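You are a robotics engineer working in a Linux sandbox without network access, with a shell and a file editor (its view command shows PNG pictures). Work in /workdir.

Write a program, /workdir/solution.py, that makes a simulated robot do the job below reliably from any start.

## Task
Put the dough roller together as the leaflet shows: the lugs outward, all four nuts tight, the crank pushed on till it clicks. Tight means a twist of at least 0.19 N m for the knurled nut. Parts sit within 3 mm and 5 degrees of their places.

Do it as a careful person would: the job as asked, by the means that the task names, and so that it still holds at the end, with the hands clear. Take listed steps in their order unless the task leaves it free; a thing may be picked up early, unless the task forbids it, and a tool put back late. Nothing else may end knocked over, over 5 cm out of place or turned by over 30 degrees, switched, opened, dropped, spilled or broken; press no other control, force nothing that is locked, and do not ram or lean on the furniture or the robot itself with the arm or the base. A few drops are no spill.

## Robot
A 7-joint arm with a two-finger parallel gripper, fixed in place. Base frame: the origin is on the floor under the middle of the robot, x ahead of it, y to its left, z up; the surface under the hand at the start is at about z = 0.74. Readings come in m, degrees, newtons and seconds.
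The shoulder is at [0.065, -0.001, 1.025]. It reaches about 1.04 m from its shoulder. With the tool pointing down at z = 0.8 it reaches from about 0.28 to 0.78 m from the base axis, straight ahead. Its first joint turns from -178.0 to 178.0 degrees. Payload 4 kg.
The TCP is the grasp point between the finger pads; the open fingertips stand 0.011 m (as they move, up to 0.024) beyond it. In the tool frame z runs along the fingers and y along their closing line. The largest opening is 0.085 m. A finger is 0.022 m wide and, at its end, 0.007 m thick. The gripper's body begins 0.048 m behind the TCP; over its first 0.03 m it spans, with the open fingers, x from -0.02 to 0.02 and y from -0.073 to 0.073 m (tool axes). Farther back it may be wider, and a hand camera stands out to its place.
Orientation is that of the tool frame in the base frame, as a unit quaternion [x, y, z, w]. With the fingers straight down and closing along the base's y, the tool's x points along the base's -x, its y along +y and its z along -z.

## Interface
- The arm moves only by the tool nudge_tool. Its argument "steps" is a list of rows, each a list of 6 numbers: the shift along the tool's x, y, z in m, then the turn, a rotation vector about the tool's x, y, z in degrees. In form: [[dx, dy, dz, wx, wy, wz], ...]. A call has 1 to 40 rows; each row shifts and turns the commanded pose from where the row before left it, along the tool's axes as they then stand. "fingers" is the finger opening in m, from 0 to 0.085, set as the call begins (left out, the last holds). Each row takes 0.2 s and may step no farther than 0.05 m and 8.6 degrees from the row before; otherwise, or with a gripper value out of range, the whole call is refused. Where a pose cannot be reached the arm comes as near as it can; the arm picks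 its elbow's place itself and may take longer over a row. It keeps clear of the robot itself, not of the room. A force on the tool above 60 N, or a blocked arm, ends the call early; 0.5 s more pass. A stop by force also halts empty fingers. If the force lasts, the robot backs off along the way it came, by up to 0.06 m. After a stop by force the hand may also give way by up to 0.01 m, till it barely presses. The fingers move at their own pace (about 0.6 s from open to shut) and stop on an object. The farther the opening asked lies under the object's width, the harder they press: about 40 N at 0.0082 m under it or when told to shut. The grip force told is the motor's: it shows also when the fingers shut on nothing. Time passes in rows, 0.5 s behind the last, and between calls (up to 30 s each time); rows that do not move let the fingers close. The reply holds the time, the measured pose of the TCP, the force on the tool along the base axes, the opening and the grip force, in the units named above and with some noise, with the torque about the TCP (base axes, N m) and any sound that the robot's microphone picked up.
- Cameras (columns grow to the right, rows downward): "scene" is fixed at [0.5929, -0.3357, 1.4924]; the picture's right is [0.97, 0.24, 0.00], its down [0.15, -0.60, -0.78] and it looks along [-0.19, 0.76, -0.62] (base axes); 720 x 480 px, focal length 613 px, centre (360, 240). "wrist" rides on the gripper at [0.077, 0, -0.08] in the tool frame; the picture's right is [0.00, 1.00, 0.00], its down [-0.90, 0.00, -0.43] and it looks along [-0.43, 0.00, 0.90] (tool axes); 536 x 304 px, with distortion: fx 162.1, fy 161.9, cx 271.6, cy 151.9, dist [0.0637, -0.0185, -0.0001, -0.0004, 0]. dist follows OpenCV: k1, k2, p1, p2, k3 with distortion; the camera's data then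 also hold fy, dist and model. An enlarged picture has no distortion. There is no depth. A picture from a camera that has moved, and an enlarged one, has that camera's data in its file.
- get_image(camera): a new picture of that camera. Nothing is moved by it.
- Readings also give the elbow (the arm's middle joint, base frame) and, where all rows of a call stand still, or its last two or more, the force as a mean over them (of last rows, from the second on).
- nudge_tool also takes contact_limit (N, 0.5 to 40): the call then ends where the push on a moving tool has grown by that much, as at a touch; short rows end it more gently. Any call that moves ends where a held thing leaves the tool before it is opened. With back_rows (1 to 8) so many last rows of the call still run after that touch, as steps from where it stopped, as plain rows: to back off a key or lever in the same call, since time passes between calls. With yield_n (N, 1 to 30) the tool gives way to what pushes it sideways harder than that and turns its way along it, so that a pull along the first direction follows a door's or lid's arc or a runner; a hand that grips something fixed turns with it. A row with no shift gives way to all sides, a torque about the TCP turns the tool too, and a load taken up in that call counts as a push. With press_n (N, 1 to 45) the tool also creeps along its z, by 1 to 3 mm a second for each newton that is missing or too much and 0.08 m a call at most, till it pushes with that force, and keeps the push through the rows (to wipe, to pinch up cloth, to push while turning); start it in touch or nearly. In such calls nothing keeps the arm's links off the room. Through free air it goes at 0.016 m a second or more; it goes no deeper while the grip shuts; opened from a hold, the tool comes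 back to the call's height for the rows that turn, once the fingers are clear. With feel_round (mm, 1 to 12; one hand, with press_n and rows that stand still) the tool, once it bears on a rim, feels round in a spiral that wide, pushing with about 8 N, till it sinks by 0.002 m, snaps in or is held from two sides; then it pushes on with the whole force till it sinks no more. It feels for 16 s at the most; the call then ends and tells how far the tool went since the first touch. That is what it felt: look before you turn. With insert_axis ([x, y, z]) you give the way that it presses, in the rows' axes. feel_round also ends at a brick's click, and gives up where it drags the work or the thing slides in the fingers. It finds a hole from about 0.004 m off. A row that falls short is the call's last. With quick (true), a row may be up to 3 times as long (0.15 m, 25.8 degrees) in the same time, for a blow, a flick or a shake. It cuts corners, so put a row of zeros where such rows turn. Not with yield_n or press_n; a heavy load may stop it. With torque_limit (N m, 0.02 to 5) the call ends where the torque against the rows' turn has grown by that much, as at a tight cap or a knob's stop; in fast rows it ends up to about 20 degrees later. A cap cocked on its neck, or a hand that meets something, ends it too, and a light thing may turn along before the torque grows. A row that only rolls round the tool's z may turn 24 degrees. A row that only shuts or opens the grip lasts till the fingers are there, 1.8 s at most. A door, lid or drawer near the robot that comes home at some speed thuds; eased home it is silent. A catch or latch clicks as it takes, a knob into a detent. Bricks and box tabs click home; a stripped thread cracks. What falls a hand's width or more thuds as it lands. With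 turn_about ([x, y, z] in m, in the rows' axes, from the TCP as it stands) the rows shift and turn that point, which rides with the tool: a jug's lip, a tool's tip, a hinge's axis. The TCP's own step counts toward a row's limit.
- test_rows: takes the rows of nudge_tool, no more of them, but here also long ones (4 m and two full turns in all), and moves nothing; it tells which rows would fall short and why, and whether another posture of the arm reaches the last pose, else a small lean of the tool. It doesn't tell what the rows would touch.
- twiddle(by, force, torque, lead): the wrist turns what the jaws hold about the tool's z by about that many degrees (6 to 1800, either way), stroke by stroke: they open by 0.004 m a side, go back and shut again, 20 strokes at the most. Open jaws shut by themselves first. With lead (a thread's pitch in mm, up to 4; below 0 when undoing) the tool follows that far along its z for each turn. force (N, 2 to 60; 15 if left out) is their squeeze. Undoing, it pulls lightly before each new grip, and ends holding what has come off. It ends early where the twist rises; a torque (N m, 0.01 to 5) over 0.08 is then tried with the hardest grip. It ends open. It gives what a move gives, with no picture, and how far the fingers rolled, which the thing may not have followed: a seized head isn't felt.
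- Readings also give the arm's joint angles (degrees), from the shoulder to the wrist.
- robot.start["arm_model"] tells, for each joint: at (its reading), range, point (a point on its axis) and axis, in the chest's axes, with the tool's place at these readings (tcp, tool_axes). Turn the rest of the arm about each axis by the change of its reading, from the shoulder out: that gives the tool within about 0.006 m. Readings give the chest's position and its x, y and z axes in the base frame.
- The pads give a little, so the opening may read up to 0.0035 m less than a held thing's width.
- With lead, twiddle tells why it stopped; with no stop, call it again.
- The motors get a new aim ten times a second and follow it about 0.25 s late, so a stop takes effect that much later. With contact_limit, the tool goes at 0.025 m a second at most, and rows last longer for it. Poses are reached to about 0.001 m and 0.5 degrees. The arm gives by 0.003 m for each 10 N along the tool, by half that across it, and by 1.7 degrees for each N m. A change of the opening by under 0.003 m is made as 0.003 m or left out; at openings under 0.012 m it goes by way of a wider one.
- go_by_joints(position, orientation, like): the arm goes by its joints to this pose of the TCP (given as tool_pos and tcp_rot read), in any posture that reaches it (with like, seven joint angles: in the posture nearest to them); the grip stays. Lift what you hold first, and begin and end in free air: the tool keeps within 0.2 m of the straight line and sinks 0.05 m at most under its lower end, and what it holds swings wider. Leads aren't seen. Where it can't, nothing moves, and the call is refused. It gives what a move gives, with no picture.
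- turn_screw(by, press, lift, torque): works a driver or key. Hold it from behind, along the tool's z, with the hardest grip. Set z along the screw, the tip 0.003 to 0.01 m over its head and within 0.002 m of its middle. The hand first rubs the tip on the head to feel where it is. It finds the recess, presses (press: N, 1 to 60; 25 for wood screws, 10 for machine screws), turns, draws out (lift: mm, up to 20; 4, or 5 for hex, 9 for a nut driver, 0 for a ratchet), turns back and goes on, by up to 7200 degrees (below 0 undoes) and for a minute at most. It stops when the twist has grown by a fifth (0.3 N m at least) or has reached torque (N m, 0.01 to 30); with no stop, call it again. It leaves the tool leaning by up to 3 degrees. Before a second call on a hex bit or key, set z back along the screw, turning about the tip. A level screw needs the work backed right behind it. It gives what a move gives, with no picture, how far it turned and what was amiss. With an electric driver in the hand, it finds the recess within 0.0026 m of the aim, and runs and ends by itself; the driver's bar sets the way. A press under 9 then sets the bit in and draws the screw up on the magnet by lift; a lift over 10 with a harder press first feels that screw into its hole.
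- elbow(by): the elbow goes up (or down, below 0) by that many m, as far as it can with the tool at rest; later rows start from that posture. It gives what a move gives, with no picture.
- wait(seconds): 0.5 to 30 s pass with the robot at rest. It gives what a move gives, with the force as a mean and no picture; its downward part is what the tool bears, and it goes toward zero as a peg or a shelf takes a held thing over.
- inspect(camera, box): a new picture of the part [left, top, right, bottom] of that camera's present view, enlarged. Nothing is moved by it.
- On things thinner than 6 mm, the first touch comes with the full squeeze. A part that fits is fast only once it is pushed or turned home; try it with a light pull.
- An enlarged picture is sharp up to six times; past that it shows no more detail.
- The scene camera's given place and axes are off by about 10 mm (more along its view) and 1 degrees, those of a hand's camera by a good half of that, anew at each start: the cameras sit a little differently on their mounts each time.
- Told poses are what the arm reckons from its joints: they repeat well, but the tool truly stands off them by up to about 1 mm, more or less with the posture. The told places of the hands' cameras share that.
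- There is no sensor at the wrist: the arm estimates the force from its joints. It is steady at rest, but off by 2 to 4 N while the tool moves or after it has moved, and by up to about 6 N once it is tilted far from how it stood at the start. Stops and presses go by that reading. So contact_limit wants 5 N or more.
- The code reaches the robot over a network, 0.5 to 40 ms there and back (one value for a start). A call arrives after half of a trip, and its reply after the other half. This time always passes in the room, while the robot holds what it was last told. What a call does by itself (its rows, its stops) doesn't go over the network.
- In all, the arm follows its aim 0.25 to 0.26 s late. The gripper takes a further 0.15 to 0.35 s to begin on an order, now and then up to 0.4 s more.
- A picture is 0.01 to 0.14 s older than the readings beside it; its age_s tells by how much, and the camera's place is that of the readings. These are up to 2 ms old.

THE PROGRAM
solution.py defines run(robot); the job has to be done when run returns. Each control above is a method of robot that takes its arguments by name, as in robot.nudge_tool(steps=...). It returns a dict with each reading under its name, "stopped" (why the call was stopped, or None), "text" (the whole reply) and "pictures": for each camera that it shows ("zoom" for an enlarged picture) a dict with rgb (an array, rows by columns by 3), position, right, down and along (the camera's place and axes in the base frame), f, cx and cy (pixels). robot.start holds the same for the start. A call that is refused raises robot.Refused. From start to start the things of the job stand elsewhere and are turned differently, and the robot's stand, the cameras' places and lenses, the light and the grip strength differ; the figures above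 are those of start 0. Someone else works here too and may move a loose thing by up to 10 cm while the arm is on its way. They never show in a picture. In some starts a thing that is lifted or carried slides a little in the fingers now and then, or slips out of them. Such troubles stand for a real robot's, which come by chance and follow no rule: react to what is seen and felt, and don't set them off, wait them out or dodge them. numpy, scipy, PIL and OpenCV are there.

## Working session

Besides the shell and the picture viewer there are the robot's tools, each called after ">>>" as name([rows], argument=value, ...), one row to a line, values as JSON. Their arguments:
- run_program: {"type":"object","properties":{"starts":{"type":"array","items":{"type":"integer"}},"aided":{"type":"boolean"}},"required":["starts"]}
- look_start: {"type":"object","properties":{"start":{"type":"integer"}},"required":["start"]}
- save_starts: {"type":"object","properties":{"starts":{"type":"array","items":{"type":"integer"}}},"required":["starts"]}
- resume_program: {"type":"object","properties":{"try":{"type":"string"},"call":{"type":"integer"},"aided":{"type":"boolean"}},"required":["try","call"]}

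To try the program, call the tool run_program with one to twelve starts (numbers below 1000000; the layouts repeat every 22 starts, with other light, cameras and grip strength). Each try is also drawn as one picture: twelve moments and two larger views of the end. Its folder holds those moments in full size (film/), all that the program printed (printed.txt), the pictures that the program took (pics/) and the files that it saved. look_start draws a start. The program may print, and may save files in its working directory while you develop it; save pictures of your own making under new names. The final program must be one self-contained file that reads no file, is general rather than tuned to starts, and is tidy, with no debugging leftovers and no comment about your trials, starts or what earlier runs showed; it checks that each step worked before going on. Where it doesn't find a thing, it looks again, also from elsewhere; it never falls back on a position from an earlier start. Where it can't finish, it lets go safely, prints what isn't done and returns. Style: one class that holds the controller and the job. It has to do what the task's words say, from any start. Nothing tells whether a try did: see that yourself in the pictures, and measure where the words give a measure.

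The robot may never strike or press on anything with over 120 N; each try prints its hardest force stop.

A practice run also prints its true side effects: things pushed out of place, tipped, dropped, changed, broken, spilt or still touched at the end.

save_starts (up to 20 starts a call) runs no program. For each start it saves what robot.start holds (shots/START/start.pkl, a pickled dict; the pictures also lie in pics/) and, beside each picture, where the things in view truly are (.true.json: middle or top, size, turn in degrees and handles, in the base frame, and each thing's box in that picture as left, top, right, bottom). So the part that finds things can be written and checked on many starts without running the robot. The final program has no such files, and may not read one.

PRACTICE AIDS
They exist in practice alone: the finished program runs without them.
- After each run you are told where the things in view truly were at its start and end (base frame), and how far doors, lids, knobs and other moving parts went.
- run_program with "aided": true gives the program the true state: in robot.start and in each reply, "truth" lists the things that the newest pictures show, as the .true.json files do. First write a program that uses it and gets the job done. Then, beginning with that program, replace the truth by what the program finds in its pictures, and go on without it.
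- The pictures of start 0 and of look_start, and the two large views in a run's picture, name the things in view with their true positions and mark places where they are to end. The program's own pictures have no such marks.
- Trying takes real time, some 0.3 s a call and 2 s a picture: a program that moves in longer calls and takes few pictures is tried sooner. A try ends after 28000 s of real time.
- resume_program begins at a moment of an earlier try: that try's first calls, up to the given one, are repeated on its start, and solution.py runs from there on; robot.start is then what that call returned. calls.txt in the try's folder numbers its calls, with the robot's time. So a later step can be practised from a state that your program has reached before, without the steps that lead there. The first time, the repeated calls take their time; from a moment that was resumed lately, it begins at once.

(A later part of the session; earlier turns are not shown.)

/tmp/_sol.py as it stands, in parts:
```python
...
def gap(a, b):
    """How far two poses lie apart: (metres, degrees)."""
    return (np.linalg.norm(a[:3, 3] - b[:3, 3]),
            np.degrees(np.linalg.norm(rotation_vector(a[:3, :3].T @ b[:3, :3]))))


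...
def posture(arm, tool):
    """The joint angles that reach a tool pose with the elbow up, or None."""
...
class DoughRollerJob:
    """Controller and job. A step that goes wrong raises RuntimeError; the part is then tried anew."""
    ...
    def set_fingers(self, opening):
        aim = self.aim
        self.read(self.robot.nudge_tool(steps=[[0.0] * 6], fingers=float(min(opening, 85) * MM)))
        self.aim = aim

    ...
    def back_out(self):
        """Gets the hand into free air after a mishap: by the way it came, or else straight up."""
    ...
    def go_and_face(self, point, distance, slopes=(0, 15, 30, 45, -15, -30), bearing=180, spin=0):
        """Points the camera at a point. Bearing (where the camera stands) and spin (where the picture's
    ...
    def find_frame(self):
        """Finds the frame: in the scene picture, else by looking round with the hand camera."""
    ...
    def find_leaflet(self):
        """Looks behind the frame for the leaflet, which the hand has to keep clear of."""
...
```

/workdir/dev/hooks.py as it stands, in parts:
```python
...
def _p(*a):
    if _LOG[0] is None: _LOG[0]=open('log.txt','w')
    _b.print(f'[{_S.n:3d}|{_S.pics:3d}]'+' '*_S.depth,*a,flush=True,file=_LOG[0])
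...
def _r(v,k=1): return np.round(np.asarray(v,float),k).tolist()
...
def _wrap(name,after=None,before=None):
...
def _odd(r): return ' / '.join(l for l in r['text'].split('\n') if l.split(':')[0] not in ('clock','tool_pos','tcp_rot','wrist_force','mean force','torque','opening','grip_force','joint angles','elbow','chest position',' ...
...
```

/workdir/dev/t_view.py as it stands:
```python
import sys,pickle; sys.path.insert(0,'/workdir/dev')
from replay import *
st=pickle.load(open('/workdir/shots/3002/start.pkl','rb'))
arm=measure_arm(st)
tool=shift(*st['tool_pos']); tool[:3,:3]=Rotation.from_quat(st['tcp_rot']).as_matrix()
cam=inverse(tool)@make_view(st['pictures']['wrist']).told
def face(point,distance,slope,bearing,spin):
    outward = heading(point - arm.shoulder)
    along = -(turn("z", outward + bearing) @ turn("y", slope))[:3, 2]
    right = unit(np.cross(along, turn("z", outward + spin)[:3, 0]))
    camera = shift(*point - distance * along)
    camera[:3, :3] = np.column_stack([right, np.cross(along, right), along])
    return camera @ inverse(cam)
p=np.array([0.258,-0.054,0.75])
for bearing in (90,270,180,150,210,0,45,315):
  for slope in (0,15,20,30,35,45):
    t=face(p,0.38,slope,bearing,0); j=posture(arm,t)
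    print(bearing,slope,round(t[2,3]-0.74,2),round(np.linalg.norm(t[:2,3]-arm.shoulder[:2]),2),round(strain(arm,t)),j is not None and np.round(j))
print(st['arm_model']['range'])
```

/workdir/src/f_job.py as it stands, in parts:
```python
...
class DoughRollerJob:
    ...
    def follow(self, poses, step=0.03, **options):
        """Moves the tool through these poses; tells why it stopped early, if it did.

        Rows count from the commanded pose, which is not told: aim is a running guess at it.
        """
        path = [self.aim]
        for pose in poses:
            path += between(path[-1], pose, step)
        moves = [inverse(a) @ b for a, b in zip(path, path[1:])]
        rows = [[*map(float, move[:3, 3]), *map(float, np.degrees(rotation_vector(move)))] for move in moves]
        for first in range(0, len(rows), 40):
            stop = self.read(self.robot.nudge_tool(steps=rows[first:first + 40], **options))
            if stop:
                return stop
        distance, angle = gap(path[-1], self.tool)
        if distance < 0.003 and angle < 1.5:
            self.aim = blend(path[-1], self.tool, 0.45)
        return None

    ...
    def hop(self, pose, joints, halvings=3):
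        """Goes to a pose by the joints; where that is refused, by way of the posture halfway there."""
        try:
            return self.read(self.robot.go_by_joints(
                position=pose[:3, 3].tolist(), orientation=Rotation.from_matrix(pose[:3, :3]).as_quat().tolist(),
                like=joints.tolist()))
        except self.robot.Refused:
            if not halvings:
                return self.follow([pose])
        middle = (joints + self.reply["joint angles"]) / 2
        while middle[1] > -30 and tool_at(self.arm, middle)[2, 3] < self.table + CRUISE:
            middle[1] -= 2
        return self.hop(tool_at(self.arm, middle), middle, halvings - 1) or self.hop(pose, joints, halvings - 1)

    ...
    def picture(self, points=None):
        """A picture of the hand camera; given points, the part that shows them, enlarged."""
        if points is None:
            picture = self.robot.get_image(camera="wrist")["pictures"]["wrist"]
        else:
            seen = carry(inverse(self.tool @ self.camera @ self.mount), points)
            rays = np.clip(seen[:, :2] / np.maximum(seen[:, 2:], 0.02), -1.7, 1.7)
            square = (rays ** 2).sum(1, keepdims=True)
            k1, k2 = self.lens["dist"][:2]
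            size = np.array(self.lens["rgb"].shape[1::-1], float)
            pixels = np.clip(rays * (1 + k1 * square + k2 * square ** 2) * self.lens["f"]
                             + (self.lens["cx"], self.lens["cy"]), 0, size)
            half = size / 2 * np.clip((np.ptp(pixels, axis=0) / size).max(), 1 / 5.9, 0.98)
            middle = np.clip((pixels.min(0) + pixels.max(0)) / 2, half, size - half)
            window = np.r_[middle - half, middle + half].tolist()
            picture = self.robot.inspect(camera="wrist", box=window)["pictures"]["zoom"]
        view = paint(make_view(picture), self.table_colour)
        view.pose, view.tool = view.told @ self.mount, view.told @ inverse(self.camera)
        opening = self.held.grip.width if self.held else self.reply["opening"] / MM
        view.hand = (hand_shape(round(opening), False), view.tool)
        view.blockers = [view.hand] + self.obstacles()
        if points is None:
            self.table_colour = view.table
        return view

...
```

```bash
cd /workdir && sed -n 195,520p runs/033_start3000/calls.txt | sed 's/nudge_tool/n/;s/go_by_joints/GO/;s/get_image/IMG/;s/inspect/Z/;s/ s / /' | tr '\n' ';' | cut -c1-6000; echo; sed -n 445,515p runs/033_start3009/calls.txt | sed 's/nudge_tool/n/;s/go_by_joints/GO/;s/get_image/IMG/;s/inspect/Z/;s/ s / /' | tr '\n' ';'
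```

```text
195 336.1 n;196 336.2 IMG;197 337.1 n;198 340.1 GO;199 341.0 n;200 341.0 IMG;201 342.0 n;202 344.5 GO;203 346.1 GO;204 347.6 n;205 350.6 n;206 351.4 n;207 352.2 n;208 353.5 n;209 354.2 n;210 355.0 n;211 355.9 n;212 357.8 GO;213 358.6 n;214 359.4 n;215 360.3 n;216 362.0 n;217 362.0 IMG;218 362.1 Z;219 363.4 n;220 364.6 n;221 370.5 GO;222 372.2 n;223 372.3 IMG;224 372.3 Z;225 373.7 n;226 374.8 n;227 377.3 GO;228 378.6 n;229 378.7 IMG;230 378.7 Z;231 384.2 n;232 384.9 n;233 387.0 GO;234 388.8 n;235 388.8 IMG;236 388.8 Z;237 390.3 n;238 391.9 n;239 396.8 GO;240 397.8 n;241 397.8 IMG;242 398.8 n;243 401.9 GO;244 402.8 n;245 402.8 IMG;246 404.5 n;247 407.2 GO;248 409.7 n;249 409.8 IMG;250 409.8 Z;251 411.0 n;252 412.7 n;253 415.0 GO;254 416.0 n;255 416.1 IMG;256 417.0 n;257 419.0 GO;258 419.9 n;259 420.0 IMG;260 420.9 n;261 424.5 GO;262 426.2 n;263 426.2 IMG;264 427.2 n;265 431.4 GO;266 432.4 n;267 432.4 IMG;268 433.4 n;269 434.6 GO;270 436.8 n;271 437.7 n;272 438.7 n;273 440.3 GO;274 442.5 n;275 444.6 n;276 445.3 n;277 446.0 n;278 446.8 n;279 447.5 n;280 448.3 n;281 449.2 n;282 450.0 n;283 450.9 n;284 451.9 n;285 452.6 n;286 453.4 n;287 454.5 n;288 456.2 n;289 456.3 IMG;290 456.3 Z;291 458.4 n;292 459.6 n;293 466.6 GO;294 468.4 n;295 468.5 IMG;296 468.5 Z;297 469.9 n;298 470.8 n;299 473.3 GO;300 474.7 n;301 474.8 IMG;302 474.8 Z;303 481.2 n;304 482.1 n;305 484.2 GO;306 486.1 n;307 486.1 IMG;308 486.1 Z;309 487.3 n;310 488.2 n;311 490.1 GO;312 491.4 GO;313 492.7 n;314 494.2 n;315 495.6 n;316 496.9 n;317 497.9 n;318 499.4 n;319 499.4 IMG;320 499.4 Z;321 500.6 n;322 501.5 n;323 511.7 GO;324 513.4 n;325 513.5 IMG;326 513.5 Z;327 519.0 n;328 520.1 n;329 525.0 GO;330 525.9 n;331 525.9 IMG;332 526.9 n;333 533.2 GO;334 534.3 n;335 534.4 IMG;336 535.3 n;337 538.7 GO;338 539.7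 n;339 539.7 IMG;340 540.8 n;341 544.8 GO;342 546.5 n;343 548.4 n;344 549.5 n;345 553.1 n;346 554.8 n;347 554.9 IMG;348 554.9 Z;349 556.2 n;350 557.7 n;351 565.1 GO;352 566.6 n;353 566.7 IMG;354 566.7 Z;355 568.1 n;356 569.3 n;357 571.1 GO;358 572.0 GO;359 573.4 n;360 574.8 n;361 576.1 n;362 577.6 n;363 577.6 IMG;364 577.7 Z;365 583.7 n;366 584.4 n;367 586.2 GO;368 588.0 GO;369 589.2 n;370 591.7 n;371 592.5 n;372 593.2 n;373 593.9 n;374 594.6 n;375 595.4 n;376 596.2 n;377 597.0 n;378 597.8 n;379 598.5 n;380 599.9 GO;381 600.7 n;382 601.6 n;383 602.5 n;384 604.2 n;385 604.3 IMG;386 604.3 Z;387 605.7 n;388 606.8 n;389 611.5 GO;390 613.2 n;391 613.2 IMG;392 613.3 Z;393 614.7 n;394 615.9 n;395 618.4 GO;396 619.8 n;397 619.8 IMG;398 619.8 Z;399 626.8 n;400 627.5 n;401 629.7 GO;402 631.4 n;403 631.5 IMG;404 631.5 Z;405 632.9 n;406 633.8 n;407 639.4 GO;408 640.4 n;409 640.4 IMG;410 641.4 n;411 643.2 GO;412 644.2 n;413 644.2 IMG;414 645.4 n;415 651.5 GO;416 653.2 n;417 653.2 IMG;418 653.3 Z;419 654.5 n;420 655.5 n;421 661.9 GO;422 662.9 n;423 662.9 IMG;424 663.9 n;425 668.2 GO;426 669.3 n;427 669.3 IMG;428 670.5 n;429 673.6 GO;430 675.3 n;431 675.3 IMG;432 676.7 n;433 680.6 GO;434 681.5 n;435 681.6 IMG;436 682.5 n;437 685.4 GO;438 687.3 n;439 689.9 n;440 692.6 n;441 695.0 n;442 695.8 n;443 697.1 n;444 697.9 n;445 698.6 n;446 699.3 n;447 700.1 n;448 700.9 n;449 701.7 n;450 702.5 n;451 703.2 n;452 704.0 n;453 704.8 n;454 705.6 n;455 706.4 n;456 714.0 GO;457 715.5 n;458 715.6 IMG;459 715.6 Z;460 716.9 n;461 717.9 n;462 720.7 GO;463 722.6 GO;464 724.5 n;465 728.2 n;466 728.9 n;467 729.6 n;468 730.4 n;469 731.1 n;470 732.0 n;471 732.7 n;472 733.5 n;473 734.4 n;474 735.2 n;475 736.0 n;476 736.8 n;477 737.7 n;478 739.5 n;479 739.5 IMG;480 739.5 Z;481 741.1 n;482 742.0 n;483 748.8 GO;484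 750.5 n;485 750.5 IMG;486 750.6 Z;487 752.0 n;488 752.9 n;489 755.4 GO;490 756.7 n;491 756.8 IMG;492 756.8 Z;493 763.5 n;494 764.2 n;495 766.9 GO;496 768.6 n;497 768.6 IMG;498 768.7 Z;499 770.6 n;500 771.7 n;501 773.5 GO;502 774.8 GO;503 777.0 n;504 782.8 n;505 783.7 n;506 786.2 n;507 788.5 n;508 790.2 n;509 790.3 IMG;510 790.3 Z;511 792.4 n;512 793.6 n;513 804.2 GO;514 805.6 n;515 805.7 IMG;516 805.7 Z;517 813.1 n;518 813.8 n;519 818.8 GO;520 819.7 n;

445 782.6 n;446 783.9 n;447 806.2 twiddle;448 838.9 twiddle;449 871.4 twiddle;450 872.1 n;451 904.9 twiddle;452 955.4 twiddle;453 956.3 n;454 957.5 n;455 958.6 n;456 960.0 n;457 960.0 Z;458 960.8 n;459 961.5 n;460 962.2 n;461 963.2 n;462 963.9 n;463 963.9 Z;464 964.7 n;465 965.4 n;466 966.1 n;467 967.0 n;468 967.7 n;469 967.7 Z;470 968.5 n;471 969.3 n;472 970.0 n;473 970.9 n;474 971.6 n;475 984.8 GO;476 986.5 n;477 986.5 Z;478 987.4 n;479 990.3 n;480 991.4 n;481 1013.6 twiddle;482 1030.4 twiddle;483 1061.3 twiddle;484 1062.4 n;485 1064.1 n;486 1064.8 n;487 1064.8 Z;488 1067.1 n;489 1077.9 GO;490 1079.2 n;491 1079.2 IMG;492 1080.4 n;493 1084.5 n;494 1084.5 Z;495 1085.3 n;496 1088.2 n;497 1089.3 n;498 1090.2 n;499 1090.3 Z;500 1093.4 n;501 1095.9 n;502 1096.7 elbow;503 1099.2 n;504 1100.0 elbow;505 1102.5 n;506 1103.3 elbow;507 1105.4 n;508 1105.4 Z;509 1107.8 n;510 1109.7 n;511 1111.6 n;512 1112.9 n;513 1136.2 twiddle;514 1169.5 twiddle;515 1202.8 twiddle;
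```

```bash
cd /workdir && cat build.sh; sed -i 's/round(strain(arm,t))/np.round(strain(arm,t))/' dev/t_view.py; python3 dev/t_view.py; grep -h "REFUSED" runs/03[0-2]*/log.txt | sed 's/^[^R]*REFUSED/REFUSED/' | sed 's/[0-9.]\+/N/g' | cut -c1-200 | sort | uniq -c | sort -rn | head -20; grep -h "short of\|fell short\|falls short" runs/03[0-2]*/log.txt | head
```

```text
#!/bin/bash
# ./build.sh            -> the final program;  ./build.sh dev [python statements] -> with tracing hooks
cd /workdir
cat src/*.py > solution.py
if [ "$1" = dev ]; then cat dev/hooks.py >> solution.py; printf 'VERBOSE=False\nOVERLAYS=1\n%s\n' "$2" >> solution.py; fi
python3 -m py_compile solution.py && wc -l solution.py
90 0 0.28 0.17 inf False
90 15 0.28 0.18 inf False
90 20 0.27 0.19 7.0 [ 64. -10.   0. 132.  30.  75. -87.]
90 30 0.25 0.22 9.0 [ 67.   7.   0. 126.  30.  76. -90.]
90 35 0.24 0.23 9.0 [ 68.  14.   0. 122.  30.  77. -91.]
90 45 0.2 0.26 10.0 [ 69.  29.   0. 114.  30.  81. -91.]
270 0 0.28 0.17 inf False
270 15 0.28 0.18 inf False
270 20 0.27 0.19 7.0 [-94. -10.   0. 132. -30.  74.  87.]
270 30 0.25 0.22 8.0 [-98.   6.   0. 126. -30.  76.  90.]
270 35 0.24 0.23 9.0 [-99.  14.   0. 122. -30.  77.  91.]
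270 45 0.2 0.26 10.0 [-100.   29.    0.  114.  -30.   81.   91.]
180 0 0.28 0.17 inf False
180 15 0.27 0.1 inf False
180 20 0.26 0.08 inf False
180 30 0.23 0.04 inf False
180 35 0.22 0.02 inf False
180 45 0.18 0.01 inf False
150 0 0.28 0.17 inf False
150 15 0.27 0.11 inf False
150 20 0.26 0.1 inf False
150 30 0.23 0.08 inf False
150 35 0.22 0.08 inf False
150 45 0.19 0.09 14.0 [ 135.   37.    0.  133.   16.   75. -148.]
210 0 0.28 0.17 inf False
210 15 0.27 0.11 inf False
210 20 0.26 0.1 inf False
210 30 0.23 0.08 inf False
210 35 0.22 0.08 inf False
210 45 0.19 0.09 14.0 [-166.   37.    0.  133.  -16.   75.  148.]
0 0 0.28 0.17 inf False
0 15 0.28 0.24 inf False
0 20 0.28 0.27 1.0 [-15.  -8.   0. 119.   0.  63.  -0.]
0 30 0.27 0.31 1.0 [-15.   7.   0. 107.   0.  70.  -0.]
0 35 0.26 0.33 1.0 [-15.  14.   0. 101.   0.  74.  -0.]
0 45 0.23 0.37 3.0 [-15.  28.   0.  88.   0.  84.  -0.]
45 0 0.28 0.17 inf False
45 15 0.28 0.23 inf False
45 20 0.28 0.25 4.0 [ 24.  -8.   0. 123.  20.  67. -46.]
45 30 0.26 0.29 5.0 [ 27.   8.   0. 112.  21.  73. -49.]
45 35 0.25 0.31 5.0 [ 28.  15.   0. 107.  21.  77. -51.]
45 45 0.22 0.35 7.0 [ 29.  30.   0.  95.  21.  85. -53.]
315 0 0.28 0.17 inf False
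315 15 0.28 0.23 inf False
315 20 0.28 0.25 4.0 [-54.  -8.   0. 123. -20.  67.  46.]
315 30 0.26 0.29 5.0 [-57.   7.   0. 112. -21.  73.  49.]
315 35 0.25 0.31 5.0 [-58.  15.   0. 107. -21.  76.  51.]
315 45 0.22 0.35 7.0 [-59.  30.   0.  95. -21.  85.  53.]
[[-175.0, 175.0], [-126.0, 126.0], [-175.0, 175.0], [2.0, 145.0], [-175.0, 175.0], [-117.0, 117.0], [-175.0, 175.0]]
    121 REFUSED go_by_joints it found no way there; nothing moved
```

```bash
cd /workdir && cat >> dev/hooks.py <<'E'
_mv=DoughRollerJob.move
def _move(self,poses,*a,**k):
    j0=self.reply['joint angles']
    try: return _mv(self,poses,*a,**k)
    except RuntimeError as e:
        want=posture(self.arm,poses[-1])
        _p('MOVE FAILED',_r(gap(self.tool,poses[-1]),3),'from j',_r(j0,0),'at j',_r(self.reply['joint angles'],0),'want',want is not None and _r(want,0),'tool',_r(self.tool[:3,3],3),'|',_odd(self.reply)[:300]); raise
DoughRollerJob.move=_move
def _hopped(self,r,pose,joints,*a):
    if np.abs(joints-self.reply['joint angles']).max()>15: _p('HOP OFF',a,'like',_r(joints,0),'got',_r(self.reply['joint angles'],0),_r(gap(self.tool,pose),3),r)
_wrap('hop',_hopped)
E
cat > /tmp/probe.py <<'E'
def _probe(self):
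    self.find_frame(); self.find_leaflet(); self.set_fingers(85)
    def face(point,*a,**k):
        r=self.go_and_face(np.array(point),*a,**k); _p('faced',point,a,k,r,'j',_r(self.reply['joint angles'],0))
    for st,spot in (((0.22,0.5,.74),(0.0,0.8,.75)),((0.04,0.5,.74),(-0.07,0.75,.75)),((0.04,0.5,.74),(0.05,0.82,.75)),((0.22,0.5,.74),(-0.12,0.66,.75)),((0.04,0.5,.74),(0.02,0.34,.75))):
        face(st,0.42)
        for slopes, bearing in (((30, 20), 90), ((30, 20), 270), ((0, 15, 30), 180), ((25, 35), 50), ((25, 35), 310),((20, 30), 0)):
            face(spot,0.38,slopes,bearing)
    self.back_out()
DoughRollerJob.run=_probe
_hp=DoughRollerJob.hop
def _hop2(self,pose,joints,halvings=3):
    _p('hop',halvings,_r(self.reply['joint angles'],0),'->',_r(joints,0),_r(self.tool[:3,3],2),_r(pose[:3,3],2)); return _hp(self,pose,joints,halvings)
DoughRollerJob.hop=_hop2
E
./build.sh dev "$(cat /tmp/probe.py)"
```

```text
2211 solution.py
```

>>> run_program(starts=[3000], aided=true)

```text
start 3000: the program ran to its end; ended at 293 s after 271 calls; force stops 0; side effects: none; picture: runs/035_start3000/film.png
truly, at the start (base frame, m): brass bush middle [0.633, 0.058, 0.75], turned 110.0 degrees; brass bush middle [0.36, 0.166, 0.75], turned 122.0 degrees; spacer block middle [0.496, 0.113, 0.763], turned -16.0 degrees; spacer block middle [0.568, -0.006, 0.763], turned 67.0 degrees; pressure block middle [0.639, 0.383, 0.75], turned -32.0 degrees; pressure block middle [0.557, 0.19, 0.75], turned -55.0 degrees; driving roller middle [0.273, 0.569, 0.774], turned -132.0 degrees; idle roller middle [0.319, 0.648, 0.774], turned -132.0 degrees; bearing bridge middle [0.178, 0.47, 0.746], turned -74.0 degrees; bearing bridge middle [0.241, 0.271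, 0.746], turned 47.0 degrees; knurled nut middle [0.538, 0.412, 0.748], turned -121.0 degrees; knurled nut middle [0.587, 0.234, 0.748], turned -39.0 degrees; knurled nut middle [0.51, 0.486, 0.748], turned 109.0 degrees; knurled nut middle [0.502, 0.017, 0.748], turned 138.0 degrees; crank middle [0.757, 0.165, 0.752], turned 12.0 degrees; roller cradle middle [0.288, 0.614, 0.758], turned -42.0 degrees
truly, at the end (base frame, m): brass bush middle [0.633, 0.058, 0.75], turned 110.0 degrees; brass bush middle [0.36, 0.166, 0.75], turned 122.0 degrees; spacer block middle [0.496, 0.113, 0.763], turned -16.0 degrees; spacer block middle [0.568, -0.006, 0.763], turned 67.0 degrees; pressure block middle [0.639, 0.383, 0.75], turned -32.0 degrees; pressure block middle [0.557, 0.19, 0.75], turned -55.0 degrees; driving roller middle [0.273, 0.569, 0.774], turned -132.0 degrees; idle roller middle [0.319, 0.648, 0.774], turned -132.0 degrees; bearing bridge middle [0.178, 0.47, 0.746], turned -74.0 degrees; bearing bridge middle [0.241, 0.271, 0.746], turned 47.0 degrees; knurled nut middle [0.538, 0.412, 0.748], turned -121.0 degrees; knurled nut middle [0.587, 0.234, 0.748], turned -39.0 degrees; knurled nut middle [0.51, 0.486, 0.748], turned 109.0 degrees; knurled nut middle [0.502, 0.017, 0.748], turned 138.0 degrees; crank middle [0.757, 0.165, 0.752], turned 12.0 degrees
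[48|9] looking: the hand did not get where it was to go (None)
[101|9] looking: the hand did not get where it was to go (None)
[102|9] backing out: the hand did not get where it was to go (None)
[103|9] backing out: the hand did not get where it was to go (None)
[221|9] looking: the arm did not get across (None)
[244|9] looking: the arm did not get across (None)
[271|9] END wall 169 cpu 3 fitted 0 clock 293.2
```

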